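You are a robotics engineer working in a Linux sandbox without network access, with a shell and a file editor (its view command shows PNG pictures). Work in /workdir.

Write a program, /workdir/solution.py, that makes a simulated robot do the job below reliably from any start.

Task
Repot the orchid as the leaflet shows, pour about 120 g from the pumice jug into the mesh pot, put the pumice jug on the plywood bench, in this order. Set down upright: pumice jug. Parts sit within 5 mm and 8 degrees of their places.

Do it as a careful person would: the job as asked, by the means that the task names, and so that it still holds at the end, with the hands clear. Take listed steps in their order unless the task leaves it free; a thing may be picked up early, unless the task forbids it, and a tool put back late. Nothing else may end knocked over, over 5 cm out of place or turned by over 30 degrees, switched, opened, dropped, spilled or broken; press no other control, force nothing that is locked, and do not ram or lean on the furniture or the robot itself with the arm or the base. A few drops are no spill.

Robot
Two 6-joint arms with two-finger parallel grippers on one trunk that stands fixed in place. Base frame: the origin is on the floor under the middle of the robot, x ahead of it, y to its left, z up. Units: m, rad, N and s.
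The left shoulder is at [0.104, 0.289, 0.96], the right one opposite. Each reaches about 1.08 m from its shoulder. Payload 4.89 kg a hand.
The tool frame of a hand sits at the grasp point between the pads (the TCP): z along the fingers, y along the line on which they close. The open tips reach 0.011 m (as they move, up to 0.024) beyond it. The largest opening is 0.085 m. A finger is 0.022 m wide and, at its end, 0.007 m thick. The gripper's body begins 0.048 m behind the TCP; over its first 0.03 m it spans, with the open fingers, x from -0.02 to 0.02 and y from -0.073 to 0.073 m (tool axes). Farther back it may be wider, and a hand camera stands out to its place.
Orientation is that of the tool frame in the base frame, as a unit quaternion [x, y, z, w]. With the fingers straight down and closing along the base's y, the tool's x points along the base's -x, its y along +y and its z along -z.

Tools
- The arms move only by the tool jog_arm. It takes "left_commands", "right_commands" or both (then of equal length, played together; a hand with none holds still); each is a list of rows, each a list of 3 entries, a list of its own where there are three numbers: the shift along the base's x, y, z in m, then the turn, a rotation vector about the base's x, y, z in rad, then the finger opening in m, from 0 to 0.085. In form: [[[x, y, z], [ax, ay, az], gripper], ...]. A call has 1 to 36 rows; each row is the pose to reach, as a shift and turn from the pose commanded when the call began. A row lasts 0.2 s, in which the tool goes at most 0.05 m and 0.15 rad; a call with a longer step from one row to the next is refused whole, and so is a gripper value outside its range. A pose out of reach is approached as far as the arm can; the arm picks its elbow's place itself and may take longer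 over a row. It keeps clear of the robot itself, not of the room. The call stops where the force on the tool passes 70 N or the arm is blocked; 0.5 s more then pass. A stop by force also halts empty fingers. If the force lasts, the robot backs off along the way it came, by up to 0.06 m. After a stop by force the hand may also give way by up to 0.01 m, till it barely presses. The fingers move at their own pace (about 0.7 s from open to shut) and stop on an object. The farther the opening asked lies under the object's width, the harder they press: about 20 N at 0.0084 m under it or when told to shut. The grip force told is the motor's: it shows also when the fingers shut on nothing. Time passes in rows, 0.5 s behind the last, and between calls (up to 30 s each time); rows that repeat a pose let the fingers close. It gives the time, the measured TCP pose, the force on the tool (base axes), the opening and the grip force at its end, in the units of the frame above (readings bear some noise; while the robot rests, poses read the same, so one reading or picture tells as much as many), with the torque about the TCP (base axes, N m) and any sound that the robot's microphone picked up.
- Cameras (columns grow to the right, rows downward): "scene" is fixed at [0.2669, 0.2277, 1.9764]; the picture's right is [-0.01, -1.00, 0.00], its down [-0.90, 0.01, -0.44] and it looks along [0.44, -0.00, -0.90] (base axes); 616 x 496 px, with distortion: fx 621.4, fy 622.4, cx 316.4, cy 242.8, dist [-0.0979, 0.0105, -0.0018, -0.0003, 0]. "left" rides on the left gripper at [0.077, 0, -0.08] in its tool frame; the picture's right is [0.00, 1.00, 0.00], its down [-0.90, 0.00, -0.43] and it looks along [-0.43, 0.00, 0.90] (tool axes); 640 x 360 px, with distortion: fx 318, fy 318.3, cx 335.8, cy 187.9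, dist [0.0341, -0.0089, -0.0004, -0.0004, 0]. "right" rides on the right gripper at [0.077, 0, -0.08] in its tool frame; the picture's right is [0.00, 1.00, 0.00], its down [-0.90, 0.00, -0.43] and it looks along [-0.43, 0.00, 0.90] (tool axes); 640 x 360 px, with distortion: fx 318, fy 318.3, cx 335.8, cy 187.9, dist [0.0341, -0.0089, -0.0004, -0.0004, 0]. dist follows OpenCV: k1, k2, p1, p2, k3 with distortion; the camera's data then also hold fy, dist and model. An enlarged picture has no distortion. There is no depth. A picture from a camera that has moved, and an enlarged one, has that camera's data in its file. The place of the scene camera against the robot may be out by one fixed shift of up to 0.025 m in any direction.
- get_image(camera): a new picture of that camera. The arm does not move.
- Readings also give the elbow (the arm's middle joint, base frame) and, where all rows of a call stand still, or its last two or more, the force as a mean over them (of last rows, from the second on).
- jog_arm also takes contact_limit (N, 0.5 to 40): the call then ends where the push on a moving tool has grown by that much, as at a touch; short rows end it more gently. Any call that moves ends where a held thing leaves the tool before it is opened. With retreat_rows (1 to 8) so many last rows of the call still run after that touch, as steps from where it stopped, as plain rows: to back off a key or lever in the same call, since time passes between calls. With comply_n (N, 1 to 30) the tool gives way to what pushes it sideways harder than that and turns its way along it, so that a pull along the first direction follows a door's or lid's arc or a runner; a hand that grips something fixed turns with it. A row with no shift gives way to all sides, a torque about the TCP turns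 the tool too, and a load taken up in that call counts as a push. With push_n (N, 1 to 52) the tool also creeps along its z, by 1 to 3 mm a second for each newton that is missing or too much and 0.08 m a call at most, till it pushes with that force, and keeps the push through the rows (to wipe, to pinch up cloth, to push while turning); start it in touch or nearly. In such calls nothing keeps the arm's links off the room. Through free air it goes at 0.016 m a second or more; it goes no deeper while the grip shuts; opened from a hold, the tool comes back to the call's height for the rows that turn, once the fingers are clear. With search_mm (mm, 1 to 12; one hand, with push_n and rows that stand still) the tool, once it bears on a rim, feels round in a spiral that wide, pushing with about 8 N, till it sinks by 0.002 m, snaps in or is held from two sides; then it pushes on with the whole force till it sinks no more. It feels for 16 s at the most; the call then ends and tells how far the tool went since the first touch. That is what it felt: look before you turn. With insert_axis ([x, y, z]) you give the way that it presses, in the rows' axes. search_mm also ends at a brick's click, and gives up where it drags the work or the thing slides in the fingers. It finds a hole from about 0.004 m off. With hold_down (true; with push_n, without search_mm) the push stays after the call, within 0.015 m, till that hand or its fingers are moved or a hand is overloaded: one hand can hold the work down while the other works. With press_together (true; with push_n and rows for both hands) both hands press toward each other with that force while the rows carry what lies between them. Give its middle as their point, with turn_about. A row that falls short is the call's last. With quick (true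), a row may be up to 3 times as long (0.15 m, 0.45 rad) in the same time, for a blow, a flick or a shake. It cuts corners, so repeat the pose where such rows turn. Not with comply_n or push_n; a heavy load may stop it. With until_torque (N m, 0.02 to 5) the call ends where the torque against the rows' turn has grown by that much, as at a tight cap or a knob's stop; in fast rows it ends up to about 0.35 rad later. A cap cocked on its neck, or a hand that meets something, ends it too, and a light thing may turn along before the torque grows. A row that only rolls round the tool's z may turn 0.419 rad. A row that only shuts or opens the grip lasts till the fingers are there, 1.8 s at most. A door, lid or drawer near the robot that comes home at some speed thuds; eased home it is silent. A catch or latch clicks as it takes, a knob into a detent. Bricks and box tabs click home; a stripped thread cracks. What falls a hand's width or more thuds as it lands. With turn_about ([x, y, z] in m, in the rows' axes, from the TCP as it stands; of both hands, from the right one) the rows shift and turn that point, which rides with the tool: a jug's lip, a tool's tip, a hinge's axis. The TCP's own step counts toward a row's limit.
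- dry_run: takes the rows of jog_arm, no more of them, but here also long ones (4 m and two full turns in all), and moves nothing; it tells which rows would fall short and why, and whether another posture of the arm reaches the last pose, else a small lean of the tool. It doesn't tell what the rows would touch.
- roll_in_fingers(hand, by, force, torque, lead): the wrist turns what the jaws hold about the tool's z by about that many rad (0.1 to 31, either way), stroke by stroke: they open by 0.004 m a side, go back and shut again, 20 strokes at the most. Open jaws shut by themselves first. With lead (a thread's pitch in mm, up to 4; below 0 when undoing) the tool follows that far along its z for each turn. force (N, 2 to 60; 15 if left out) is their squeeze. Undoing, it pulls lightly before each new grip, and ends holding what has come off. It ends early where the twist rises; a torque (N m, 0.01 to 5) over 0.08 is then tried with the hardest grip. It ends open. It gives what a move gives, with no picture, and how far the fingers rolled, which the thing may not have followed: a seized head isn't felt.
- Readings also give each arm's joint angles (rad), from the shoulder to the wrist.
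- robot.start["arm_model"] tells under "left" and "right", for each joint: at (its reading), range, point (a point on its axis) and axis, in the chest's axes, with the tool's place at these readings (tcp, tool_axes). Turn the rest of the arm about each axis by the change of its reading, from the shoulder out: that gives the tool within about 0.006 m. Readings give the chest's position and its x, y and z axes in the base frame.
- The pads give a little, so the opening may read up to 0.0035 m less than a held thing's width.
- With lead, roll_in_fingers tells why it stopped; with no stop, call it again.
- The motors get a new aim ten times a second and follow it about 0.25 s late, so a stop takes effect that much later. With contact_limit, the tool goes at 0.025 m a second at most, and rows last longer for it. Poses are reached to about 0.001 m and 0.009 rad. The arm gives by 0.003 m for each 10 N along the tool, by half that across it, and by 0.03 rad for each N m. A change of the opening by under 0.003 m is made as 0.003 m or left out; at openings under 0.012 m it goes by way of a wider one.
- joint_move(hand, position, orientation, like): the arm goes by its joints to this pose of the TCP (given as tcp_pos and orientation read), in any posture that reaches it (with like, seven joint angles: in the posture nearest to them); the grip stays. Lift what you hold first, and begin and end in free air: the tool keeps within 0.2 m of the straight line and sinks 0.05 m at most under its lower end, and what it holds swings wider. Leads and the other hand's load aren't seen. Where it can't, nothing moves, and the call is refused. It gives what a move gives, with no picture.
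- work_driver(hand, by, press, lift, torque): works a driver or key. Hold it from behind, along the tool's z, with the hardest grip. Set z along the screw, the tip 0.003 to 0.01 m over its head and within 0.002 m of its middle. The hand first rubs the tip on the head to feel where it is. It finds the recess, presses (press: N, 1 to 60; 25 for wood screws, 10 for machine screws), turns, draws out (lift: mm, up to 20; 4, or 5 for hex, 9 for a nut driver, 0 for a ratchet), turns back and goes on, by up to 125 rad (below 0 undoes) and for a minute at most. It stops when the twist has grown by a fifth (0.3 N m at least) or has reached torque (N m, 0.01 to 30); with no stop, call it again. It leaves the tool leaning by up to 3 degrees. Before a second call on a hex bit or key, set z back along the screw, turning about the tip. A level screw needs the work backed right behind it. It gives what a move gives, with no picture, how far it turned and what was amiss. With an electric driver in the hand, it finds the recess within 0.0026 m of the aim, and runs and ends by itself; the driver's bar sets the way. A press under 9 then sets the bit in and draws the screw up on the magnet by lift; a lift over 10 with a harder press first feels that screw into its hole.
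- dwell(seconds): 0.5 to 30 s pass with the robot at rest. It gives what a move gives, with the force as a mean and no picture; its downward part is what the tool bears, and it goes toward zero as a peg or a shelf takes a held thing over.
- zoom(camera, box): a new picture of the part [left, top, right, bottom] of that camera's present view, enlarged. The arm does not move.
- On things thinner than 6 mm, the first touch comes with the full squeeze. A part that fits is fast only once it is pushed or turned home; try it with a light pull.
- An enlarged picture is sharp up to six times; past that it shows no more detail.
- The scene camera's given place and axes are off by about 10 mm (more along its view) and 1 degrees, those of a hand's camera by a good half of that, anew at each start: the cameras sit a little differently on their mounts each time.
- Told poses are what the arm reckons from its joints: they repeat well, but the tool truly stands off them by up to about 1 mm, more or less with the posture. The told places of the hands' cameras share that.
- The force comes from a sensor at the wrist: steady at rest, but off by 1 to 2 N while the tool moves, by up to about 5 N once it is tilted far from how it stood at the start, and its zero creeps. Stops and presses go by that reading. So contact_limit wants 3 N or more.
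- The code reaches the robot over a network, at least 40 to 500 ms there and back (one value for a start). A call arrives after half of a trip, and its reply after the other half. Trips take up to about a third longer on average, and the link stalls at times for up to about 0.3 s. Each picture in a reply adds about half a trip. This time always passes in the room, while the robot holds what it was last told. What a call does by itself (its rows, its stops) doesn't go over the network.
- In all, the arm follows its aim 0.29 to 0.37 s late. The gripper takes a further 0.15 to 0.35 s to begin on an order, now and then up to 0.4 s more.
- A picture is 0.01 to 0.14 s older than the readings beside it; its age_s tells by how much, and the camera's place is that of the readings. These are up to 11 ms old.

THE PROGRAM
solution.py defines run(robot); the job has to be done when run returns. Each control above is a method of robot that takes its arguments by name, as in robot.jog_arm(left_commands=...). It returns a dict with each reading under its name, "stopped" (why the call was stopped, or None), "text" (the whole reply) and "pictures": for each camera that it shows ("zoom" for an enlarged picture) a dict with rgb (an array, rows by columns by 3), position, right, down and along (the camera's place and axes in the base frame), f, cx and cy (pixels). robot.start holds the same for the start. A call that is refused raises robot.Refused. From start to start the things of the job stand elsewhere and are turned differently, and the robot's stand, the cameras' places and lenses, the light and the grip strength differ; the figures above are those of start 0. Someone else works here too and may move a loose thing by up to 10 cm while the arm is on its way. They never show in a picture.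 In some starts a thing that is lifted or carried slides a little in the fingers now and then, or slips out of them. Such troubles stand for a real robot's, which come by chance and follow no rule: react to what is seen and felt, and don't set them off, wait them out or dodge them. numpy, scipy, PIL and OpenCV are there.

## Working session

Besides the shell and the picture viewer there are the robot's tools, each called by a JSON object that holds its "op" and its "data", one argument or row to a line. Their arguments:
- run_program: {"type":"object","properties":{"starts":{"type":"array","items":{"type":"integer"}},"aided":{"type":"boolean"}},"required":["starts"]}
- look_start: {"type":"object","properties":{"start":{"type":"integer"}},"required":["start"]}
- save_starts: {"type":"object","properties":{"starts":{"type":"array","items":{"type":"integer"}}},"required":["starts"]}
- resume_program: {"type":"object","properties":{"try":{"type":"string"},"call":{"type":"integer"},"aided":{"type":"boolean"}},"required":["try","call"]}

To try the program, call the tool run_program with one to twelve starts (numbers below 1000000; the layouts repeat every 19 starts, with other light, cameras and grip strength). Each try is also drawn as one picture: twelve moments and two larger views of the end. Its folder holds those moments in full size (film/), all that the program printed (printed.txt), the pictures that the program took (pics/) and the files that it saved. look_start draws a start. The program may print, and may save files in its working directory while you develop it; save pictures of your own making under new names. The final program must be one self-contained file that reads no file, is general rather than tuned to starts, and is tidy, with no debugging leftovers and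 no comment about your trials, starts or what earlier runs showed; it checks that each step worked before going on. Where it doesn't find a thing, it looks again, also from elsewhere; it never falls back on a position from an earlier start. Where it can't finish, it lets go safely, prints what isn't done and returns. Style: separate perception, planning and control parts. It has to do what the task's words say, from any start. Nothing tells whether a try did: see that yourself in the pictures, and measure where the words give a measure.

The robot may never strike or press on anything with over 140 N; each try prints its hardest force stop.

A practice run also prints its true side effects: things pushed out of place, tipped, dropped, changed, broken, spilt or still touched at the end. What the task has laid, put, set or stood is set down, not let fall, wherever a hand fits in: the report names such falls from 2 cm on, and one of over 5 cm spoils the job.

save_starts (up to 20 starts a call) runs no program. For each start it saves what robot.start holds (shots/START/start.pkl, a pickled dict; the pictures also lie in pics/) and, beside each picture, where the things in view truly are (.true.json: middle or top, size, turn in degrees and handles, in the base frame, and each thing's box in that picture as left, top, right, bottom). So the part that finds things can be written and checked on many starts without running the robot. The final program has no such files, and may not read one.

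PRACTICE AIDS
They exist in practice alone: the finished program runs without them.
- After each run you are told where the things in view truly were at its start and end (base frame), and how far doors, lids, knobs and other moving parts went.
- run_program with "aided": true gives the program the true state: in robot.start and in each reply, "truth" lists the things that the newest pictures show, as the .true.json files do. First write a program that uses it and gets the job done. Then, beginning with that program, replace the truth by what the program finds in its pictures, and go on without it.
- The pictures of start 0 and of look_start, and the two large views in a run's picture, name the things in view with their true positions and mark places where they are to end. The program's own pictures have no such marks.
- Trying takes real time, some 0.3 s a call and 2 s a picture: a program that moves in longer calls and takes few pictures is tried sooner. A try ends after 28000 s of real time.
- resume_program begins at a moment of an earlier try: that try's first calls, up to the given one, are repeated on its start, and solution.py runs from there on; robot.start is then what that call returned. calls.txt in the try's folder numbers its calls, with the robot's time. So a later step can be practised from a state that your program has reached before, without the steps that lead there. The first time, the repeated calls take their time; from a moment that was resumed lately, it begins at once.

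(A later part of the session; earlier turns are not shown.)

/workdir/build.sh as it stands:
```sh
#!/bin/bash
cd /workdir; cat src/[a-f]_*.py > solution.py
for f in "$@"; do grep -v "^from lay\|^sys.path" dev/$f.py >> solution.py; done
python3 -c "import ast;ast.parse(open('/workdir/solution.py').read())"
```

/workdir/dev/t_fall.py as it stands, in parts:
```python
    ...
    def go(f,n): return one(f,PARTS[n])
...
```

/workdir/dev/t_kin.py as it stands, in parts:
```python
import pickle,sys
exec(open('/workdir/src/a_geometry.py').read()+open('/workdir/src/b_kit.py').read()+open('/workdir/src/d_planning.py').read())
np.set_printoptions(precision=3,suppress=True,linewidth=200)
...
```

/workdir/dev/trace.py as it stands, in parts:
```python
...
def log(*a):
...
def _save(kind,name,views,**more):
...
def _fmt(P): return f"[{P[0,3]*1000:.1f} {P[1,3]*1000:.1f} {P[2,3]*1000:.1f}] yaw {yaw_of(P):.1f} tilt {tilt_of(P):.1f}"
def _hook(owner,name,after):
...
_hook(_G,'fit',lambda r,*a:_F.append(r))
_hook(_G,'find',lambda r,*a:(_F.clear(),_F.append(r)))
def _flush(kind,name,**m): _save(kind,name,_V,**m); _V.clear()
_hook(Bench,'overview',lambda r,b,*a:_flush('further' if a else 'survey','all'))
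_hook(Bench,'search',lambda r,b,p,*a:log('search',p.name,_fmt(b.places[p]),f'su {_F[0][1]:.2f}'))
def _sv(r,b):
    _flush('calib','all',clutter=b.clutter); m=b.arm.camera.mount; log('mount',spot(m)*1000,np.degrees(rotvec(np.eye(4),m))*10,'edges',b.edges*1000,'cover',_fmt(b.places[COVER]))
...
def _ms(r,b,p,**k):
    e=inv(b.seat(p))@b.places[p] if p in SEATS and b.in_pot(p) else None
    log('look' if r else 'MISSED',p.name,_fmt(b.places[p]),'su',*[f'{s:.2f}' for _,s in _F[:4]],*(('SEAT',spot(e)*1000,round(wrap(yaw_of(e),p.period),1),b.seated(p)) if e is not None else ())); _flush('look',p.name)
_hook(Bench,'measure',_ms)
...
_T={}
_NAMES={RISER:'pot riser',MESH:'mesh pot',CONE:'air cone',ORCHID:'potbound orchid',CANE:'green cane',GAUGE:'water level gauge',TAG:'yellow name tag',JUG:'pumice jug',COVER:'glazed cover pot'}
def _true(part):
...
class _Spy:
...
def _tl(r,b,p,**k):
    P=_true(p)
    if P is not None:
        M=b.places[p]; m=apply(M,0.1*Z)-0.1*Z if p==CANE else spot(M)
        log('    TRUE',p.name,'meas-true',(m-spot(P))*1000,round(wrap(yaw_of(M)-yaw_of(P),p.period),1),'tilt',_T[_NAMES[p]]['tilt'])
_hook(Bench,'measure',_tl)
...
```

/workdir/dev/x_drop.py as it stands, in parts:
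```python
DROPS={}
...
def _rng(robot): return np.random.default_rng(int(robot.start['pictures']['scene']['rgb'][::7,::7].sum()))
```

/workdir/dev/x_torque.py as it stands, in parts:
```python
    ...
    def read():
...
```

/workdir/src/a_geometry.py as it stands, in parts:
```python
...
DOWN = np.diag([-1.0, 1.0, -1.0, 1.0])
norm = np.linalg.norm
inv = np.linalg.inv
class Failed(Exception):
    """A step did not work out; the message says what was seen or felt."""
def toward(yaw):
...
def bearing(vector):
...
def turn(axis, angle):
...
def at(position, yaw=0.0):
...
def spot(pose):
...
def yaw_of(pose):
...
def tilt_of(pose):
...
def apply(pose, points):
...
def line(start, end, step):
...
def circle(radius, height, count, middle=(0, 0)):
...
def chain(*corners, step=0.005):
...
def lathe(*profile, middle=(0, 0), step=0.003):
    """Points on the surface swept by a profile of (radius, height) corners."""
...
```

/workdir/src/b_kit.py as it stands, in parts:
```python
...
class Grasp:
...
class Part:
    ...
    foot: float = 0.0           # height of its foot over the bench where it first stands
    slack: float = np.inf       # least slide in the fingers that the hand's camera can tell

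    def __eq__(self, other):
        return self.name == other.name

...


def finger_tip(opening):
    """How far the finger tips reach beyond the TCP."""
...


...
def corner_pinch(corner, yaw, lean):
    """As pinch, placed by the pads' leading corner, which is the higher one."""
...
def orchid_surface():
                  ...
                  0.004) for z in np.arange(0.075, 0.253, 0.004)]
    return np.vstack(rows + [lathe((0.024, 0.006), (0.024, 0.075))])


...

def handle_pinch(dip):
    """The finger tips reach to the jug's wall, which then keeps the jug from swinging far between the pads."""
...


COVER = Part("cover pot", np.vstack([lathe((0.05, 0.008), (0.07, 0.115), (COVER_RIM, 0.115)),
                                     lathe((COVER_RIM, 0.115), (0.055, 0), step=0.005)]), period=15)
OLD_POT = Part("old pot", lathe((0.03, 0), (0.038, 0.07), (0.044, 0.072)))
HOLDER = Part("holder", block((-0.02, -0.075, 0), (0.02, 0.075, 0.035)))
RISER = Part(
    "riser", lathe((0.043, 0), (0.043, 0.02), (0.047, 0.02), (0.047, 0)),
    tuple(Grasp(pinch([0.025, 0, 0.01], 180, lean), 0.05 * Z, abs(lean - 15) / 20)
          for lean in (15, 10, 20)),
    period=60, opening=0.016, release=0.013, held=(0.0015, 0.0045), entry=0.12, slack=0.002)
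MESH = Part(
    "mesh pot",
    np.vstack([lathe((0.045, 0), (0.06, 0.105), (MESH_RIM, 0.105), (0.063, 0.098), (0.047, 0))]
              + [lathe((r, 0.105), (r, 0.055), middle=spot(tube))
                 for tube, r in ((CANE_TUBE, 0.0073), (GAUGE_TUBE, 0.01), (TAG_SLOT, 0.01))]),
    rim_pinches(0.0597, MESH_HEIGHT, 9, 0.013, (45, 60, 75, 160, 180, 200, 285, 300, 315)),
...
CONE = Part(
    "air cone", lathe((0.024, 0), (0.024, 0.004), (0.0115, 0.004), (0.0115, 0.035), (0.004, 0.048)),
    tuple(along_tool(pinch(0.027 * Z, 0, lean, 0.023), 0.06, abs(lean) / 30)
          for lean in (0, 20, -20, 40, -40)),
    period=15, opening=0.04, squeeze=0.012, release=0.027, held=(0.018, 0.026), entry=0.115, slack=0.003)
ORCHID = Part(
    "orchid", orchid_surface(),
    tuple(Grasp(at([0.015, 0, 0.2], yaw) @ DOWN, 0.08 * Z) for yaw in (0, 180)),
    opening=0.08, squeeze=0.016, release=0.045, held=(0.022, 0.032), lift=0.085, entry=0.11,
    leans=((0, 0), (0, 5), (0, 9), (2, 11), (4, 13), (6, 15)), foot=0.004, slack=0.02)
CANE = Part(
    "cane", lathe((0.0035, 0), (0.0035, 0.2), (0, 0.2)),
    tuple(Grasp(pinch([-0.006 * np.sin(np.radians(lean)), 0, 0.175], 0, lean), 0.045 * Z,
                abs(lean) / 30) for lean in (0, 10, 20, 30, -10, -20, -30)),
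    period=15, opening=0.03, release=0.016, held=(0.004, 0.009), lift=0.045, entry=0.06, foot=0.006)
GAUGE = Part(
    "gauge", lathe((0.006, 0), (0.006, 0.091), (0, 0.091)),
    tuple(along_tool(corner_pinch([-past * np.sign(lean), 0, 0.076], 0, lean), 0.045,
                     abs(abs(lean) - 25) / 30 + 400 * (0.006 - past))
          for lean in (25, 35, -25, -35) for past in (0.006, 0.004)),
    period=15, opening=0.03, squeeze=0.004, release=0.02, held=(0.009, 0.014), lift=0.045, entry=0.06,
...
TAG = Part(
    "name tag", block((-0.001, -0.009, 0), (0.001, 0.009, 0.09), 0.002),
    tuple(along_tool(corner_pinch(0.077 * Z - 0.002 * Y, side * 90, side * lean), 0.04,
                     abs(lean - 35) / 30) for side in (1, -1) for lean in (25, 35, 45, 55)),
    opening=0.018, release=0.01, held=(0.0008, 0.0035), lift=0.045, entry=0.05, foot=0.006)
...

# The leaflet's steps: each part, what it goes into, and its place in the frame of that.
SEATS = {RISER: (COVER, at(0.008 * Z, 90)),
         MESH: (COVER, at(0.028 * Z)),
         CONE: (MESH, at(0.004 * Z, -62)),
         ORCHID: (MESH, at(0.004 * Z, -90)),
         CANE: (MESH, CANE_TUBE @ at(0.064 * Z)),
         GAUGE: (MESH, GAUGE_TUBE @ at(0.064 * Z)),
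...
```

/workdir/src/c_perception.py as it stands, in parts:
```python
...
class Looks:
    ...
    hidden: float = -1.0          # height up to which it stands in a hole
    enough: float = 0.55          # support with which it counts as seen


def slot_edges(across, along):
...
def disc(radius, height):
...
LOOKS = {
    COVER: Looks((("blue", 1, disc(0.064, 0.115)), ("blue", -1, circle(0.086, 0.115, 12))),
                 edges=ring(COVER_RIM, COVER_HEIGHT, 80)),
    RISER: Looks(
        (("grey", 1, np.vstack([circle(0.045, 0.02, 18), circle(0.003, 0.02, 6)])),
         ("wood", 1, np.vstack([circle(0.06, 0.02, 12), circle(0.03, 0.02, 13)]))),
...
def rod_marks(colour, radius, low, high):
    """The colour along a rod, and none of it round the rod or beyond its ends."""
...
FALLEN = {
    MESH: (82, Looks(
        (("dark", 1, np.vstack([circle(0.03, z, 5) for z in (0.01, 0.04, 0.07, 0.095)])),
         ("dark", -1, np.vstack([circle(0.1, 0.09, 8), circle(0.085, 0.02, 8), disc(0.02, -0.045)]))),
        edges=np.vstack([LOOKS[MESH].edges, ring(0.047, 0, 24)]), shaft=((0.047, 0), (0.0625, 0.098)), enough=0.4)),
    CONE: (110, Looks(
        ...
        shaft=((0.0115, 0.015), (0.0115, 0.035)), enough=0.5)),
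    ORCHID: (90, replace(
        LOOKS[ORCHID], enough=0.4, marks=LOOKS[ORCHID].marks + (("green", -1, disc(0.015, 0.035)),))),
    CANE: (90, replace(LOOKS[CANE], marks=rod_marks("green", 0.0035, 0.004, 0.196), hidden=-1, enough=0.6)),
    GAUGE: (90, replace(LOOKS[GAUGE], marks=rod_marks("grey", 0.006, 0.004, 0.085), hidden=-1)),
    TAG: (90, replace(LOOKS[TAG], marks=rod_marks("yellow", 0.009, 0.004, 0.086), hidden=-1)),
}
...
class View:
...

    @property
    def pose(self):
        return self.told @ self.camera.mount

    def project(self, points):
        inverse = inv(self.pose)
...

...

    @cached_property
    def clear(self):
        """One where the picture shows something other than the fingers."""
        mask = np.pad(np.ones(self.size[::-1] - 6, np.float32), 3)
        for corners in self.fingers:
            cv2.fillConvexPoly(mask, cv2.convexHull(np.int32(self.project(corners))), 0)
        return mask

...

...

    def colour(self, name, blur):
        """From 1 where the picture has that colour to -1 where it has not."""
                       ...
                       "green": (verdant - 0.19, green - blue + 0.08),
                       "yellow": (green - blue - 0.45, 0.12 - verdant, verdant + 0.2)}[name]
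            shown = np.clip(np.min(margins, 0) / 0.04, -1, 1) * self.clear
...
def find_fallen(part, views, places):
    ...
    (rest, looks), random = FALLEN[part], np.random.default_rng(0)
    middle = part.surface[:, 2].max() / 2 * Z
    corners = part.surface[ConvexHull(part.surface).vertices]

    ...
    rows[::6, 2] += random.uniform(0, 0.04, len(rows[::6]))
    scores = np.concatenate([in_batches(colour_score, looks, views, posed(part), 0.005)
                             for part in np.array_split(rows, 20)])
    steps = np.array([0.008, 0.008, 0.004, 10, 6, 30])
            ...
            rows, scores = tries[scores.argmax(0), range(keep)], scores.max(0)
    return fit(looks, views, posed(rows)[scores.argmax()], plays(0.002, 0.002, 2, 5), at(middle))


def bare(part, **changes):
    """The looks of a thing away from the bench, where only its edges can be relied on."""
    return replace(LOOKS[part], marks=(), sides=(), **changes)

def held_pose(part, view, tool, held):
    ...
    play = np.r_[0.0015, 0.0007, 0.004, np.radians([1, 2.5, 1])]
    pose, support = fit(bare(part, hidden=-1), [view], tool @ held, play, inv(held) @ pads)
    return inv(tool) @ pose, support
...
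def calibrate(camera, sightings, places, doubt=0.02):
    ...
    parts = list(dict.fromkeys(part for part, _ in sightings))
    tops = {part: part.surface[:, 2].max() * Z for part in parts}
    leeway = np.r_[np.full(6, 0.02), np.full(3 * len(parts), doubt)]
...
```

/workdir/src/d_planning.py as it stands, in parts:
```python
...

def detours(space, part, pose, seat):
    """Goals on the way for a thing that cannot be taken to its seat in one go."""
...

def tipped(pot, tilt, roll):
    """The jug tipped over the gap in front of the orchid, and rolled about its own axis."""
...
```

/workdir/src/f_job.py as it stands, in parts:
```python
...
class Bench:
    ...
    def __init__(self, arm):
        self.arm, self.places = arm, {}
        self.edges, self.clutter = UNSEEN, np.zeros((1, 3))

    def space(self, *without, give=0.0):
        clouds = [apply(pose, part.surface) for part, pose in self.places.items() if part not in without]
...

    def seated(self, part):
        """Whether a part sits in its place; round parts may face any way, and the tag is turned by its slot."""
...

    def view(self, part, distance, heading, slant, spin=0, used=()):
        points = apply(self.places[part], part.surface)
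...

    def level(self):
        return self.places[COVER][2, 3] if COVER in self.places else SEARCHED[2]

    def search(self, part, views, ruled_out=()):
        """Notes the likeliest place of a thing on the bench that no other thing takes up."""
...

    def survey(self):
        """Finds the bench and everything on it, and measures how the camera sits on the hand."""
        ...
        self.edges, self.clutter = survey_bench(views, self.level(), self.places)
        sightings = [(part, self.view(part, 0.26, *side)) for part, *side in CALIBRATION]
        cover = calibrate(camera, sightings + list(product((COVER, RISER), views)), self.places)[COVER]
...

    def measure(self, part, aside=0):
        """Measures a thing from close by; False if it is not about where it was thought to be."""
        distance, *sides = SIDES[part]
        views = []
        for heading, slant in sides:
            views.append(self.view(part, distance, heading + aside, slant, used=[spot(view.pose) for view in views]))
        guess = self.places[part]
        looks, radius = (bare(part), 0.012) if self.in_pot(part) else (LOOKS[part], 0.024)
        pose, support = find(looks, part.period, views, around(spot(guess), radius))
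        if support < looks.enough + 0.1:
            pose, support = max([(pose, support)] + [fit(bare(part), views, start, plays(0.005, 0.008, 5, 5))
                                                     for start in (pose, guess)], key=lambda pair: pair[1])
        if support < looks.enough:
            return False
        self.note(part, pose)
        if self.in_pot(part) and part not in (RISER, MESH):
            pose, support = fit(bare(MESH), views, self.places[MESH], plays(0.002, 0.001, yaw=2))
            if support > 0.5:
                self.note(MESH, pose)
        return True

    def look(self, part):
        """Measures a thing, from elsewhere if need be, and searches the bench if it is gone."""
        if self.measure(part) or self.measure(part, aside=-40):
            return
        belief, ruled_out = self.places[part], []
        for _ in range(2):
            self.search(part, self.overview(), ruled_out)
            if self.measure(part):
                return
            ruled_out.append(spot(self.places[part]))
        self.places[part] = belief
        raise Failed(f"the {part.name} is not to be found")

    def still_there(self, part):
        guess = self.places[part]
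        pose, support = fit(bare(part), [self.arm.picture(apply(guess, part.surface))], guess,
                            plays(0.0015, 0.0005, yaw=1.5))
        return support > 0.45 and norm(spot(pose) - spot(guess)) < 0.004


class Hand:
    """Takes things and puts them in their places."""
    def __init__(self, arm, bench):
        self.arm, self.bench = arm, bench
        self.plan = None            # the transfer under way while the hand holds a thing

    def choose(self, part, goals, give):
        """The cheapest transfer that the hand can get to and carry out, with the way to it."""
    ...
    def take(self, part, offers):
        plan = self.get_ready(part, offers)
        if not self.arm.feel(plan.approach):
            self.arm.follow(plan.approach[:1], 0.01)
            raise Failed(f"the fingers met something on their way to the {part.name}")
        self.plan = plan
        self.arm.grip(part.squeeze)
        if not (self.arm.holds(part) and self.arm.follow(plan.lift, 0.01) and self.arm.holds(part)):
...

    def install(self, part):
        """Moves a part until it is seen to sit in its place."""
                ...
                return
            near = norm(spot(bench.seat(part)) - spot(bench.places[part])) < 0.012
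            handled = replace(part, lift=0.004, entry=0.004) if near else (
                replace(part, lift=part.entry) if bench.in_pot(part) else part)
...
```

View /workdir/pics/o.png

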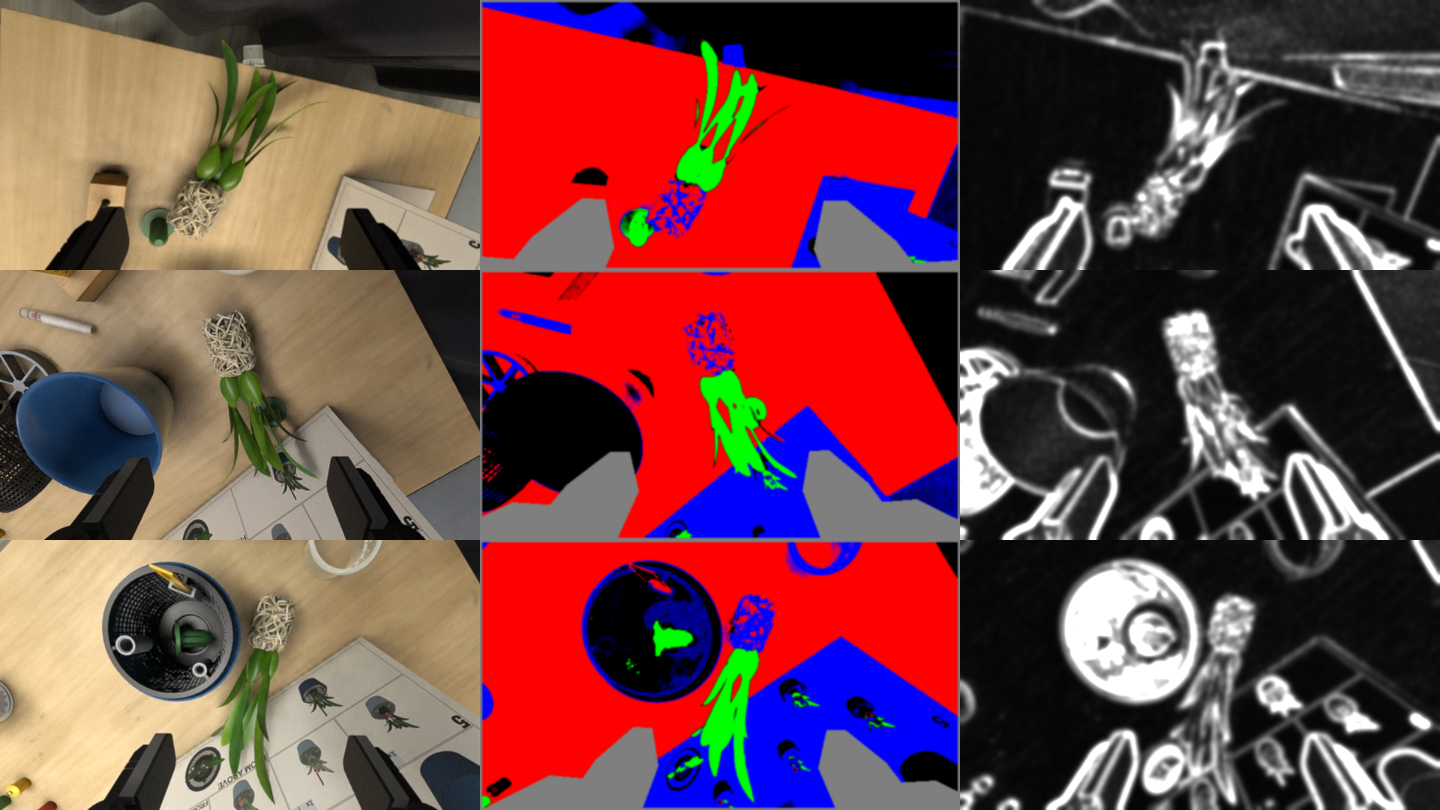

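View /workdir/pics/o2.png

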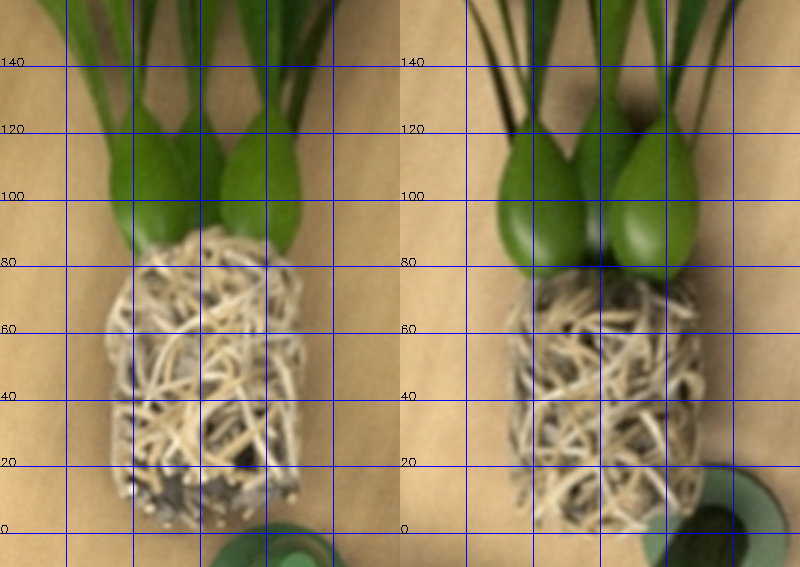

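```bash
cd /workdir; python3 - <<'E'
def sub(f,a,b):
    s=open(f).read(); assert s.count(a)==1,(f,a,s.count(a)); open(f,'w').write(s.replace(a,b))
K='src/b_kit.py';P='src/c_perception.py';D='src/d_planning.py';J='src/f_job.py'
# kit
sub(K,'''lathe((0.024, 0.006), (0.024, 0.075))''','''lathe((0.022, 0.004), (0.027, 0.015), (0.027, 0.075))''')
sub(K,'''    slack: float = np.inf       # least slide in the fingers that the hand's camera can tell
''','''    slack: float = np.inf       # least slide in the fingers that the hand's camera can tell
    flat: bool = False          # it lies so flat that the fingers feel for the bench before they shut
''')
sub(K,'''def handle_pinch(dip):''','''def side_pinches(depth, heights, leans, azimuths=(0,)):
    """Grasps for a thing that lies with one of the azimuths up; the pads reach by depth past its axis."""
    return tuple(Grasp(turn(Z, azimuth) @ corner_pinch([-depth, 0, height], 90 - 90 * side, side * lean),
                       0.05 * toward(azimuth), rank / 4 + abs(lean - leans[0]) / 40)
                 for azimuth, (rank, height), lean, side in product(azimuths, enumerate(heights), leans, (1, -1)))


def handle_pinch(dip):''')
sub(K,'''# The leaflet's steps:''','''# Further ways to handle things that have fallen over.
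PICKED_UP = {
    CONE: (replace(CONE, grasps=side_pinches(0.008, (0.018,), (62, 54, 70))),),
    ORCHID: (replace(ORCHID, grasps=side_pinches(0.016, (0.036,), (70, 60, 80, 90), range(0, 360, 20)),
                     squeeze=0.035, release=0.075, held=(0.039, 0.062), lift=0.04, leans=((0, 0),), slack=np.inf),),
    CANE: (replace(CANE, grasps=side_pinches(0.002, (0.11, 0.14, 0.17), (70, 80, 60, 90, 50)),
                   opening=0.022, flat=True),),
    GAUGE: (replace(GAUGE, grasps=side_pinches(0.0045, (0.066, 0.05), (60, 70, 50, 80, 40)), flat=True),),
    TAG: (replace(TAG, grasps=side_pinches(-0.0005, (0.064, 0.05), (80, 86, 72, 64)), period=180,
                  opening=0.03, squeeze=0.011, release=0.026, held=(0.014, 0.02), flat=True),
          replace(TAG, grasps=side_pinches(0.002, (0.07,), (50, 60, 70, 80), (90,)), period=180))}

# The leaflet's steps:''')
# perception
sub(P,'''    enough: float = 0.55          # support with which it counts as seen
''','''    enough: float = 0.55          # support with which it counts as seen
    lettered: tuple = ()          # heights between which a rod bears print, which tells its top
''')
sub(P,'''    ORCHID: (90, replace(
        LOOKS[ORCHID], enough=0.4, marks=LOOKS[ORCHID].marks + (("green", -1, disc(0.015, 0.035)),))),
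''','''    ORCHID: (90, Looks(
        (("rough", 1, np.vstack([circle(0.022, z, 6) for z in (0.014, 0.04, 0.066)])),
         ("rough", -1, np.vstack([circle(0.045, 0.02, 6), circle(0.045, 0.055, 6), circle(0.012, -0.016, 5)])),
         ("green", 1, np.vstack([line((x, 0, 0.088), (x, 0, 0.15), 0.013) for x in (-0.02, 0, 0.02)])),
         ("green", -1, np.vstack([circle(0.012, 0.055, 6), circle(0.044, 0.098, 6)]))),
        edges=np.vstack([LOOKS[ORCHID].edges] + [apply(turn(Z, side), chain(
            (0.024, 0, 0.08), (0.029, 0, 0.09), (0.03, 0, 0.1), (0.028, 0, 0.113), (0.023, 0, 0.123), step=0.002))
            for side in (0, 180)]), shaft=((0.028, 0.015), (0.028, 0.07)), enough=0.3)),
''')
sub(P,'''rod_marks("grey", 0.006, 0.004, 0.085), hidden=-1)),''','''rod_marks("grey", 0.006, 0.004, 0.085), hidden=-1,
                        lettered=(0.064, 0.084))),''')
sub(P,'''rod_marks("yellow", 0.009, 0.004, 0.086), hidden=-1)),''','''rod_marks("yellow", 0.009, 0.004, 0.086), hidden=-1,
                      lettered=(0.06, 0.08))),''')
sub(P,'''    def colour(self, name, blur):''','''    @cached_property
    def roughness(self):
        """How much the brightness varies over a few pixels."""
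        light = cv2.GaussianBlur(self.light.mean(-1), (0, 0), 0.7)
        return cv2.GaussianBlur(abs(light - cv2.GaussianBlur(light, (0, 0), 2.5)), (0, 0), 2)

    def colour(self, name, blur):''')
sub(P,'''                       "yellow": (green''','''                       "rough": (2 * (self.roughness - 0.045),),
                       "yellow": (green''')
sub(P,'''    return fit(looks, views, posed(rows)[scores.argmax()], plays(0.002, 0.002, 2, 5), at(middle))
''','''    pose = posed(rows)[scores.argmax()]
    if looks.lettered:
        letters = line(*np.outer(looks.lettered, Z), 0.002)
        pose = max(pose, end_for_end(part, pose), key=lambda pose: sum(
            pick(view.roughness, view.project(apply(pose, letters))).mean() for view in views))
    for view in views:
        view.maps.clear()
    return fit(looks, views, pose, plays(0.002, 0.002, 2, 5), at(middle))
''')
sub(P,'''    middle = part.surface[:, 2].max() / 2 * Z
    corners =''','''    middle = part.height / 2 * Z
    corners =''')
sub(P,'''    scores = np.concatenate([in_batches(colour_score, looks, views, posed(part), 0.005)
                             for part in np.array_split(rows, 20)])''','''    scores = np.concatenate([in_batches(colour_score, looks, views, posed(some), 0.005)
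                             for some in np.array_split(rows, 20)])''')
sub(P,'''tops = {part: part.surface[:, 2].max() * Z for part in parts}''','''tops = {part: part.height * Z for part in parts}''')
sub(P,'''def bare(part, **changes):
    """The looks of a thing away from the bench, where only its edges can be relied on."""
    return replace(LOOKS[part], marks=(), sides=(), **changes)''','''def bare(looks, **changes):
    """The looks of a thing away from the bench, where only its edges can be relied on."""
    return replace(looks, marks=(), sides=(), **changes)''')
sub(P,'bare(part, hidden=-1)','bare(LOOKS[part], hidden=-1)')
sub(K,'''    def __eq__(self, other):''','''    @property
    def height(self):
        return self.surface[:, 2].max()

    def __eq__(self, other):''')
sub(K,'''def finger_tip(opening):''','''def end_for_end(part, pose):
    return pose @ at(part.height * Z) @ turn(X, 180)


def finger_tip(opening):''')
# planning
s=open(D).read(); a=s.index('def detours('); b=s.index('def tipped(')
s=s[:a]+'''def bench_goals(space, part, seat, yaws):
    """Goals for standing a thing on the bench, where it is within easy reach."""
    near = np.array([space.bench[0] + 0.15, seat[1, 3] - 0.1, space.bench[2]])
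    places = sorted(free_places(space, part, seat), key=lambda pair: pair[1] + 3 * norm(pair[0] - near))
    return [(at(place - part.surface[:, 2].min() * Z, yaw), cost) for place, cost in places[:3]
            for yaw in (yaws if part.period == 360 else yaws[:1])]


def detours(space, part, pose, seat):
    """Goals on the way for a thing that cannot be taken to its seat in one go."""
    if part == MESH:
        yield [(seat @ turn(Z, angle), abs(angle) / 100) for angle in (30, -30, 60, -60, 100, -100)]
    if part not in RODS:
        yield bench_goals(space, part, seat, yaw_of(pose) + np.array([0, 50, -50]))


'''+s[b:]
open(D,'w').write(s)
sub(K,'''# Further ways to handle''','''RODS = (CANE, GAUGE, TAG)
# Further ways to handle''')
# job
sub(J,'''        self.edges, self.clutter = UNSEEN, np.zeros((1, 3))
''','''        self.edges, self.clutter = UNSEEN, np.zeros((1, 3))
        self.homes, self.lost = {}, {}      # where things were first taken, and where they left the hand
''')
sub(J,'''    def seated(self, part):''','''    def fallen(self, part):
        return part in FALLEN and tilt_of(self.places[part]) > 20

    def seated(self, part):''')
s=open(J).read(); a=s.index('    def view(self, part'); b=s.index('    def level(self)')
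s=s[:a]+'''    def views(self, points, distance, sides, ignored):
        """Pictures of the points from sides given by heading, slant and spin; some things may be in the way."""
        views = []
        for side in sides:
            self.reach(viewpoints(self.space(), self.space(*ignored), self.arm.lens, (points.min(0) + points.max(0)) / 2,
                                  distance, *side, used=[spot(view.pose) for view in views]))
            views.append(self.arm.picture(points))
        return views

    def close_ups(self, part, distance, sides):
        return self.views(apply(self.places[part], part.surface), distance, sides,
                          (part, COVER, MESH, HOLDER, OLD_POT, RISER, CONE))

    def note(self, part, pose):
        """Keeps a measured pose. The cover pot is round, and the tag's two faces look alike."""
        if part == COVER:
            pose = at(spot(pose))
        if part == TAG and pose[:3, 0] @ self.places.get(TAG, DOWN)[:3, 0] < 0:
            pose = pose @ turn(Z, 180)
        self.places[part] = pose
        if part == ORCHID and part not in self.homes:
            self.places[OLD_POT] = at([*spot(pose)[:2], self.level()])

'''+s[b:]
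a=s.index('    def search(self'); b=s.index('    def survey(self')
s=s[:a]+'''    def spots(self, part, middle, radius, ruled_out=()):
        """Places to search on the bench, without those that other things take up."""
        places = around(np.r_[middle[:2], self.level()], radius)
        others = [spot(pose) for other, pose in self.places.items() if other not in (part, HOLDER, OLD_POT)]
        for other in [*others, *ruled_out]:
            places = places[norm((places - other)[:, :2], axis=1) > 0.035]
        return places

    def search(self, part, views, ruled_out=()):
        """Notes the likeliest place at which a thing stands upright; the short rods stand near the cane's hole."""
        near_cane = part in (GAUGE, TAG)
        middle, radius = (spot(self.homes.get(CANE, self.places[CANE])), 0.13) if near_cane else (SEARCHED, 0.45)
        places = self.spots(part, middle, radius, ruled_out) + part.foot * Z
        self.note(part, find(LOOKS[part], part.period, views, places)[0])

'''+s[b:]
s=s.replace('''sightings = [(part, self.view(part, 0.26, *side)) for part, *side in CALIBRATION]''','''sightings = [(part, *self.close_ups(part, 0.26, [side])) for part, *side in CALIBRATION]''')
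a=s.index('    def measure(self'); b=s.index('class Hand')
s=s[:a]+'''    def measure(self, part, aside=0):
        """Measures a thing from close by; False if it is not about where it was thought to be."""
        if self.fallen(part):
            return self.measure_fallen(part, aside)
        distance, *sides = SIDES[part]
        views = self.close_ups(part, distance, [(heading + aside, slant) for heading, slant in sides])
        guess, edges = self.places[part], bare(LOOKS[part])
        looks, radius = (edges, 0.012) if self.in_pot(part) else (LOOKS[part], 0.024)
        pose, support = find(looks, part.period, views, around(spot(guess), radius))
        if support < looks.enough + 0.1:
            pose, support = max([(pose, support)] + [fit(edges, views, start, plays(0.005, 0.008, 5, 5))
                                                     for start in (pose, guess)], key=lambda pair: pair[1])
        if support < looks.enough:
            return False
        self.note(part, pose)
        if self.in_pot(part) and part not in (RISER, MESH):
            pose, support = fit(bare(LOOKS[MESH]), views, self.places[MESH], plays(0.002, 0.001, yaw=2))
            if support > 0.5:
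                self.note(MESH, pose)
        return True

    def measure_fallen(self, part, aside):
        guess = self.places[part]
        middle, heading = apply(guess, part.height / 2 * Z), bearing(-guess[:3, 2]) + aside
        points = apply(guess, part.surface)
        views = self.views(np.vstack([points - 0.02, points + 0.02]), SIDES[part][0] + 0.02,
                           [(heading, 40), (heading + 70, 30), (heading - 70, 30)], [part])
        pose, support = find_fallen(part, views, around(np.r_[middle[:2], self.level()], 0.03))
        if support < FALLEN[part][1].enough:
            return False
        gap = apply(pose, part.surface)[:, 2].min() - self.level()
        pose = at(-gap * Z) @ pose if part in RODS and gap < 0.003 else pose
        self.places[part] = pose @ turn(Z, bearing(pose[2]) if part.period <= 15 else 0)
        return True

    def look(self, part):
        """Measures a thing, from elsewhere if need be; if it is gone, searches for it upright and fallen."""
        if self.measure(part) or self.measure(part, aside=-40):
            return
        belief, ruled_out = self.places[part], []
        last = np.r_[self.lost.pop(part, spot(belief))[:2], self.level()]
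        for radius, heading in ((0.22, 0), (0.4, 35)):
            views = self.overview()
            self.search(part, views, ruled_out)
            if self.measure(part):
                return
            ruled_out.append(spot(self.places[part]))
            if part in FALLEN:
                self.places[part] = belief
                views += self.views(circle(0.4, 0, 8) + last, 0.42,
                                    [(heading + swing, 20) for swing in (0, 70, -70)], self.places)
                self.places[part] = find_fallen(part, views, self.spots(part, last, radius))[0]
                if self.measure(part):
                    return
            self.places[part] = belief
        raise Failed(f"the {part.name} is not to be found")

    def still_there(self, part):
        guess, looks = self.places[part], FALLEN[part][1] if self.fallen(part) else LOOKS[part]
        pose, support = fit(bare(looks), [self.arm.picture(apply(guess, part.surface))], guess,
                            plays(0.0015, 0.0005, yaw=1.5))
        return support > min(0.45, looks.enough - 0.1) and norm(spot(pose) - spot(guess)) < 0.004


'''+s[b:]
open(J,'w').write(s)
sub(J,'''        if not self.arm.feel(plan.approach):
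            self.arm.follow(plan.approach[:1], 0.01)
            raise Failed(f"the fingers met something on their way to the {part.name}")
        self.plan = plan
''','''        self.bench.homes.setdefault(part, self.bench.places[part])
        arrived = self.arm.feel(plan.approach)
        if part.flat and norm(spot(self.arm.pose()) - spot(plan.approach[-1])) < 0.003:
            if arrived:
                self.arm.feel([at(-0.004 * Z) @ plan.approach[-1]], 0.001)
            rise = (self.arm.pose()[2, 3] - plan.approach[-1][2, 3]) * Z
            plan = plan.regripped(inv(at(rise) @ plan.lift[0]) @ self.bench.places[part])
        elif not arrived:
            self.arm.follow(plan.approach[:1], 0.01)
            raise Failed(f"the fingers met something on their way to the {part.name}")
        self.plan = plan
''')
sub(J,'''        self.plan = None
        arm.grip(plan.part.opening)
''','''        self.plan, self.bench.lost[plan.part] = None, spot(arm.pose() @ plan.held)
        arm.grip(plan.part.opening)
''')
sub(J,'''    def install(self, part):''','''    def stand_up(self, part):
        """Stands a thing that has fallen over on the bench again, or a rod in its holder."""
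        bench = self.bench
        space, pose, seat = bench.space(part), bench.places[part], bench.seat(part)
        choices = product((part, *PICKED_UP.get(part, ())), [pose, end_for_end(part, pose)][:1 + (part == CANE)])
        handled, bench.places[part] = min(choices, key=lambda pair: taking_cost(space, *pair))
        if part in RODS:
            home = bench.homes.get(part, seat)
            goals = [(at(apply(home, 0.015 * Z) - 0.015 * Z, yaw_of(home)), 0)]
        else:
            goals = bench_goals(space, part, seat, range(0, 360, 45))
        self.take(handled, lambda: [goals, [(seat, 0)]])
        self.put()

    def install(self, part):''')
sub(J,'''                return
            near = norm''','''                return
            if bench.fallen(part):
                self.stand_up(part)
                continue
            near = norm''')
E
grep -n "bare(\|self.view(" src/*.py dev/trace.py | cut -c1-140; cd dev; sed -i 's/t\[.tilt.\]<12 or/t["tilt"]<12 or (p in RODS and t["foot_top_z"][0]>0.743) or/' t_fall.py; timeout 560 python3 t_fall.py 054 | cut -c5-200
```

```text
src/c_perception.py:412:def bare(looks, **changes):
src/c_perception.py:422:    pose, support = fit(bare(LOOKS[part], hidden=-1), [view], tool @ held, play, inv(held) @ pads)
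src/f_job.py:151:        guess, edges = self.places[part], bare(LOOKS[part])
src/f_job.py:161:            pose, support = fit(bare(LOOKS[MESH]), views, self.places[MESH], plays(0.002, 0.001, yaw=2))
src/f_job.py:204:        pose, support = fit(bare(looks), [self.arm.picture(apply(guess, part.surface))], guess,
start7 mesh pot  true tilt 82 yaw -85 | err [-2.1  0.9  0.9] tilt 80 su 0.35 11s | close 2 err [-0.8  0.3 -0.5] tilt 82 axis 148 su 0.70 3s
start2 mesh pot  true tilt 71 yaw 176 | err [-5.2  4.6  3.2] tilt 80 su 0.31 11s | close 2 err [-0.3  0.4 -0.1] tilt 72 axis 161 su 0.76 3s
start4 air cone  true tilt 108 yaw 84 | err [163.6 -46.3 -18.5] tilt 116 su 0.37 8s | close 2 err [-0.4 -0.2 -0.9] tilt 109 axis 51 su 0.68 2s
start0 orchid    true tilt 36 yaw -87 | err [-8.1  8.5  2. ] tilt 51 su 0.28 13s | close 2 err [  4.7   5.8 -27.3] tilt 52 axis -37 su 0.28 3s
start15 orchid    true tilt 96 yaw 160 | err [-0.9 -4.2  4.4] tilt 95 su 0.43 12s | close 2 err [-0.  -2.8  2. ] tilt 96 axis 69 su 0.53 3s
start2 orchid    true tilt 87 yaw 67 | err [-3.3  0.3  2.8] tilt 86 su 0.43 13s | close 2 err [-2.3  0.2  0.6] tilt 88 axis -24 su 0.47 2s
start0 cane      true tilt 90 yaw 13 | err [ -45.8 -556.6   94.4] tilt 16 su 0.49 6s | close 2 err [ 0.8 -0.3  1.7] tilt 88 axis -78 su 0.67 1s
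start4 orchid    true tilt 79 yaw -131 | err [ -2.9 -12.8  22.3] tilt 88 su 0.28 12s | close 2 err [ 0.8 -0.8  7.1] tilt 81 axis -58 su 0.38 3s
start11 cane      true tilt 39 yaw -114 | err [ 8.3 -9.5 15.7] tilt 39 su 0.60 6s | close 2 err [ 28.7 -57.4  41.2] tilt 27 axis 5 su 0.56 1s
start2 gauge     true tilt 90 yaw 125 | err [ 5.7 10.3 22.9] tilt 125 su 0.33 6s | close 2 err [-0.6  0.4 -0.6] tilt 90 axis -145 su 0.78 1s
start0 name tag  true tilt 95 yaw 47 | err [ 1.6 -1.2  0.3] tilt 96 su 0.71 7s | close 2 err [ 1.3 -0.5  1.8] tilt 96 axis -44 su 0.91 1s
start11 name tag  true tilt 90 yaw 142 | err [ 178.7 -404.4   29. ] tilt 130 su 0.38 6s | close 2 err [1.2 0.2 0.5] tilt 88 axis -129 su 0.84 1s
start7 name tag  true tilt 90 yaw -140 | err [-271.   370.2   60.3] tilt 143 su 0.30 7s | close 2 err [ 0.4  0.3 -4. ] tilt 90 axis -137 su 0.97 1s
start9 name tag  true tilt 90 yaw 165 | err [-0.4 -1.6  0.6] tilt 90 su 0.72 7s | close 2 err [-0.  -1.1 -0.1] tilt 90 axis 75 su 0.93 1s
```

```bash
cd /workdir; python3 - <<'E'
s=open('dev/trace.py').read()
s=s.replace('''    P=_true(p)
    if P is not None:''','''    P=_true(p)
    if P is not None and (b.fallen(p) or _T[_NAMES[p]]['tilt']>12):
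        t=_T[_NAMES[p]]; log('    TRUE',p.name,'mid err',(apply(b.places[p],(p.surface.min(0)+p.surface.max(0))/2)-t['centre'])*1000,'tilt',t['tilt'],'at',(t['centre']-spot(b.places[COVER]))*1000)
    elif P is not None:''')
s=s.replace("_hook(_G,'find',lambda r,*a:(_F.clear(),_F.append(r)))","""_hook(_G,'find',lambda r,*a:(_F.clear(),_F.append(r)))
def _ff(r,p,views,places):
    _F.clear(); _F.append(r)
    if len(places)>500: log('search fallen',p.name,_fmt(r[0]),f'su {r[1]:.2f}'); _V.clear(); _save('scan',p.name,views,true=dict(_T),spots=places)
_hook(_G,'find_fallen',_ff)""")
s=s.replace("_flush('look',p.name)","_flush('look',p.name,true=dict(_T))")
open('dev/trace.py','w').write(s)
E
cat > dev/x_fall.py <<'E'

WHICH=(CONE,ORCHID,CANE,GAUGE,TAG)
def run(robot):
    _T.update({t['name']:t for t in robot.start.get('truth') or []}); rng=_rng(robot)
    robot=_Spy(robot); job=Job(robot); b=job.bench; h=job.hand; arm=job.arm
    job.watcher.follow([WATCHING]); arm.follow(OVERVIEW[:1]); b.survey(); res=[]
    for part in SEATS:
        if part in WHICH: DROPS[part]=rng.uniform(0.3,0.62)
        for k in range(3):
            try: h.install(part); res.append(part.name+f' ok{k}'); break
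            except Failed as f: h.free()
        else:
            res.append(part.name+' FAILED')
            if part==MESH: break
    print(res)
E
./build.sh trace x_drop x_fall
```

```text
(no output)
```

{"op": "run_program", "data": {
  "starts": [1,3,5,8],
  "aided": true
}}

```text
start 1: the program ran to its end; ended at 1441 s after 396 calls; force stops 0; side effects: none; picture: runs/055_start1/film.png
truly, at the start (base frame, m): pot riser middle [0.619, 0.126, 0.75], turned -97.0 degrees; mesh pot middle [0.782, 0.061, 0.793], turned 93.0 degrees; air cone middle [0.621, 0.257, 0.764], turned -49.0 degrees; potbound orchid middle [0.742, 0.499, 0.869], turned -90.0 degrees; green cane middle [0.638, 0.448, 0.846], turned -90.0 degrees; water level gauge middle [0.635, 0.401, 0.791], turned -90.0 degrees; yellow name tag middle [0.636, 0.351, 0.791], turned -90.0 degrees; pumice jug middle [0.62, -0.018, 0.803], turned -82.0 degrees; plywood bench top [0.86, -0.079, 0.74], turned -90.0 degrees; green riser middle [0.65, -0.206, 0.807], turned -90.0 degrees; red riser middle [0.65, -0.154, 0.784], turned -90.0 degrees; outgrown clear pot middle [0.742, 0.494, 0.776], turned -90.0 degrees; blue riser middle [0.65, -0.258, 0.799], turned -90.0 degrees; glazed cover pot middle [0.78, 0.261, 0.798], turned -90.0 degrees
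truly, at the end (base frame, m): mesh pot middle [0.784, 0.262, 0.821], turned -89.0 degrees; potbound orchid middle [0.684, 0.532, 0.763], turned -134.0 degrees; green cane middle [0.831, 0.262, 0.932], turned -118.0 degrees; water level gauge middle [0.764, 0.222, 0.877], turned -69.0 degrees; yellow name tag middle [0.701, 0.3, 0.741], turned -19.0 degrees; pumice jug middle [0.62, -0.018, 0.803], turned -82.0 degrees; plywood bench top [0.86, -0.079, 0.74], turned -90.0 degrees; glazed cover pot middle [0.78, 0.261, 0.798], turned -90.0 degrees; outgrown clear pot middle [0.762, 0.447, 0.776], turned -135.0 degrees; leaflet middle [1.044, 0.346, 0.873], turned -101.0 degrees; yellow riser middle [0.65, -0.31, 0.792], turned -90.0 degrees; pressure gauge middle [0.65, -0.362, 0.771], turned -90.0 degrees; blue riser middle [0.65, -0.258, 0.799], turned -90.0 degrees; nozzle strainer middle [0.65, -0.439, 0.759], turned -90.0 degrees; nozzle strainer middle [0.65, -0.484, 0.759], turned -90.0 degrees; green riser middle [0.65, -0.206, 0.807], turned -90.0 degrees
['riser ok0', 'mesh pot ok0', 'air cone ok1', 'orchid FAILED', 'cane ok2', 'gauge ok1', 'name tag FAILED']

start 3: the program ran to its end; ended at 1099 s after 279 calls; force stops 0; side effects: rp label on the floor; picture: runs/055_start3/film.png
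truly, at the start (base frame, m): pot riser middle [0.538, 0.013, 0.75], turned 180.0 degrees; mesh pot middle [0.756, -0.029, 0.793], turned 69.0 degrees; air cone middle [0.592, 0.475, 0.764], turned -160.0 degrees; potbound orchid middle [0.728, 0.379, 0.869], turned -61.0 degrees; green cane middle [0.588, 0.349, 0.846], turned -90.0 degrees; water level gauge middle [0.585, 0.301, 0.791], turned -90.0 degrees; yellow name tag middle [0.586, 0.251, 0.791], turned -90.0 degrees; pumice jug middle [0.578, -0.152, 0.803], turned 20.0 degrees; plywood bench top [0.81, -0.179, 0.74], turned -90.0 degrees; green riser middle [0.6, -0.306, 0.807], turned -90.0 degrees; red riser middle [0.6, -0.254, 0.784], turned -90.0 degrees; blue riser middle [0.6, -0.358, 0.799], turned -90.0 degrees
truly, at the end (base frame, m): mesh pot middle [0.73, 0.159, 0.821], turned -91.0 degrees; potbound orchid middle [0.661, 0.395, 0.769], turned -115.0 degrees; green cane middle [0.588, 0.346, 0.846], turned -91.0 degrees; water level gauge middle [0.681, 0.267, 0.746], turned -90.0 degrees; yellow name tag middle [0.696, 0.238, 0.001], turned -11.0 degrees; pumice jug middle [0.578, -0.152, 0.803], turned 20.0 degrees; plywood bench top [0.81, -0.179, 0.74], turned -90.0 degrees; blue riser middle [0.6, -0.358, 0.799], turned -90.0 degrees; yellow riser middle [0.6, -0.41, 0.792], turned -90.0 degrees; green riser middle [0.6, -0.306, 0.807], turned -90.0 degrees; pressure gauge middle [0.6, -0.462, 0.771], turned -90.0 degrees; red riser middle [0.6, -0.254, 0.784], turned -90.0 degrees
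['riser ok0', 'mesh pot ok0', 'air cone ok1', 'orchid FAILED', 'cane FAILED', 'gauge FAILED', 'name tag FAILED']

start 5: the program ran to its end; ended at 1115 s after 294 calls; force stops 0; side effects: none; picture: runs/055_start5/film.png
truly, at the start (base frame, m): pot riser middle [0.55, -0.034, 0.75], turned 100.0 degrees; mesh pot middle [0.784, -0.007, 0.793], turned -177.0 degrees; air cone middle [0.647, 0.148, 0.764], turned -56.0 degrees; potbound orchid middle [0.736, 0.34, 0.869], turned -72.0 degrees; green cane middle [0.638, 0.349, 0.846], turned -90.0 degrees; water level gauge middle [0.635, 0.301, 0.791], turned -90.0 degrees; yellow name tag middle [0.636, 0.251, 0.791], turned -90.0 degrees; pumice jug middle [0.735, -0.147, 0.803], turned 6.0 degrees; plywood bench top [0.86, -0.179, 0.74], turned -90.0 degrees; green riser middle [0.65, -0.306, 0.807], turned -90.0 degrees; red riser middle [0.65, -0.254, 0.784], turned -90.0 degrees; blue riser middle [0.65, -0.358, 0.799], turned -90.0 degrees; yellow riser middle [0.65, -0.41, 0.792], turned -90.0 degrees
truly, at the end (base frame, m): mesh pot middle [0.78, 0.161, 0.821], turned -90.0 degrees; air cone middle [0.662, 0.149, 0.756], turned 144.0 degrees; potbound orchid middle [0.683, 0.355, 0.784], turned -108.0 degrees; green cane middle [0.631, 0.347, 0.846], turned -85.0 degrees; water level gauge middle [0.76, 0.121, 0.877], turned -131.0 degrees; yellow name tag middle [0.637, 0.188, 0.741], turned 122.0 degrees; pumice jug middle [0.735, -0.147, 0.803], turned 6.0 degrees; plywood bench top [0.86, -0.179, 0.74], turned -90.0 degrees; glazed cover pot middle [0.777, 0.165, 0.798], turned -90.0 degrees; outgrown clear pot middle [0.768, 0.317, 0.777], turned -107.0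 degrees; leaflet middle [0.993, 0.219, 0.873], turned -97.0 degrees; blue riser middle [0.65, -0.358, 0.799], turned -90.0 degrees; yellow riser middle [0.65, -0.41, 0.792], turned -90.0 degrees; green riser middle [0.65, -0.306, 0.807], turned -90.0 degrees; pressure gauge middle [0.65, -0.462, 0.771], turned -90.0 degrees; red riser middle [0.65, -0.254, 0.784], turned -90.0 degrees
['riser ok0', 'mesh pot ok0', 'air cone FAILED', 'orchid FAILED', 'cane FAILED', 'gauge ok1', 'name tag FAILED']

start 8: the program ran to its end; ended at 1370 s after 389 calls; force stops 0; side effects: rp old pot tipped; picture: runs/055_start8/film.png
truly, at the start (base frame, m): pot riser middle [0.501, 0.01, 0.75], turned -35.0 degrees; mesh pot middle [0.708, -0.065, 0.793], turned 175.0 degrees; air cone middle [0.483, 0.226, 0.764], turned -15.0 degrees; potbound orchid middle [0.763, 0.454, 0.869], turned -80.0 degrees; green cane middle [0.538, 0.399, 0.846], turned -90.0 degrees; water level gauge middle [0.535, 0.351, 0.791], turned -90.0 degrees; yellow name tag middle [0.536, 0.301, 0.791], turned -90.0 degrees; pumice jug middle [0.694, 0.069, 0.803], turned -1.0 degrees; outgrown clear pot middle [0.764, 0.45, 0.776], turned -80.0 degrees; red riser middle [0.55, -0.204, 0.784], turned -90.0 degrees; green riser middle [0.55, -0.256, 0.807], turned -90.0 degrees; glazed cover pot middle [0.68, 0.211, 0.798], turned -90.0 degrees; blue riser middle [0.55, -0.308, 0.799], turned -90.0 degrees
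truly, at the end (base frame, m): mesh pot middle [0.678, 0.212, 0.821], turned -89.0 degrees; air cone middle [0.678, 0.213, 0.796], turned -21.0 degrees; potbound orchid middle [0.705, 0.477, 0.762], turned -116.0 degrees; green cane middle [0.563, 0.458, 0.744], turned 13.0 degrees; water level gauge middle [0.544, 0.343, 0.821], turned -86.0 degrees; yellow name tag middle [0.486, 0.251, 0.741], turned 172.0 degrees; pumice jug middle [0.694, 0.069, 0.803], turned -1.0 degrees; plywood bench top [0.76, -0.129, 0.74], turned -90.0 degrees; glazed cover pot middle [0.679, 0.211, 0.798], turned -90.0 degrees; outgrown clear pot middle [0.828, 0.39, 0.776], turned -143.0 degrees; yellow riser middle [0.55, -0.36, 0.792], turned -90.0 degrees; leaflet middle [0.964, 0.161, 0.873], turned -82.0 degrees; blue riser middle [0.55, -0.308, 0.799], turned -90.0 degrees; pressure gauge middle [0.55, -0.412, 0.771], turned -90.0 degrees; green riser middle [0.55, -0.256, 0.807], turned -90.0 degrees; nozzle strainer middle [0.55, -0.489, 0.759], turned -90.0 degrees
['riser ok0', 'mesh pot ok0', 'air cone ok1', 'orchid FAILED', 'cane FAILED', 'gauge FAILED', 'name tag FAILED']
```

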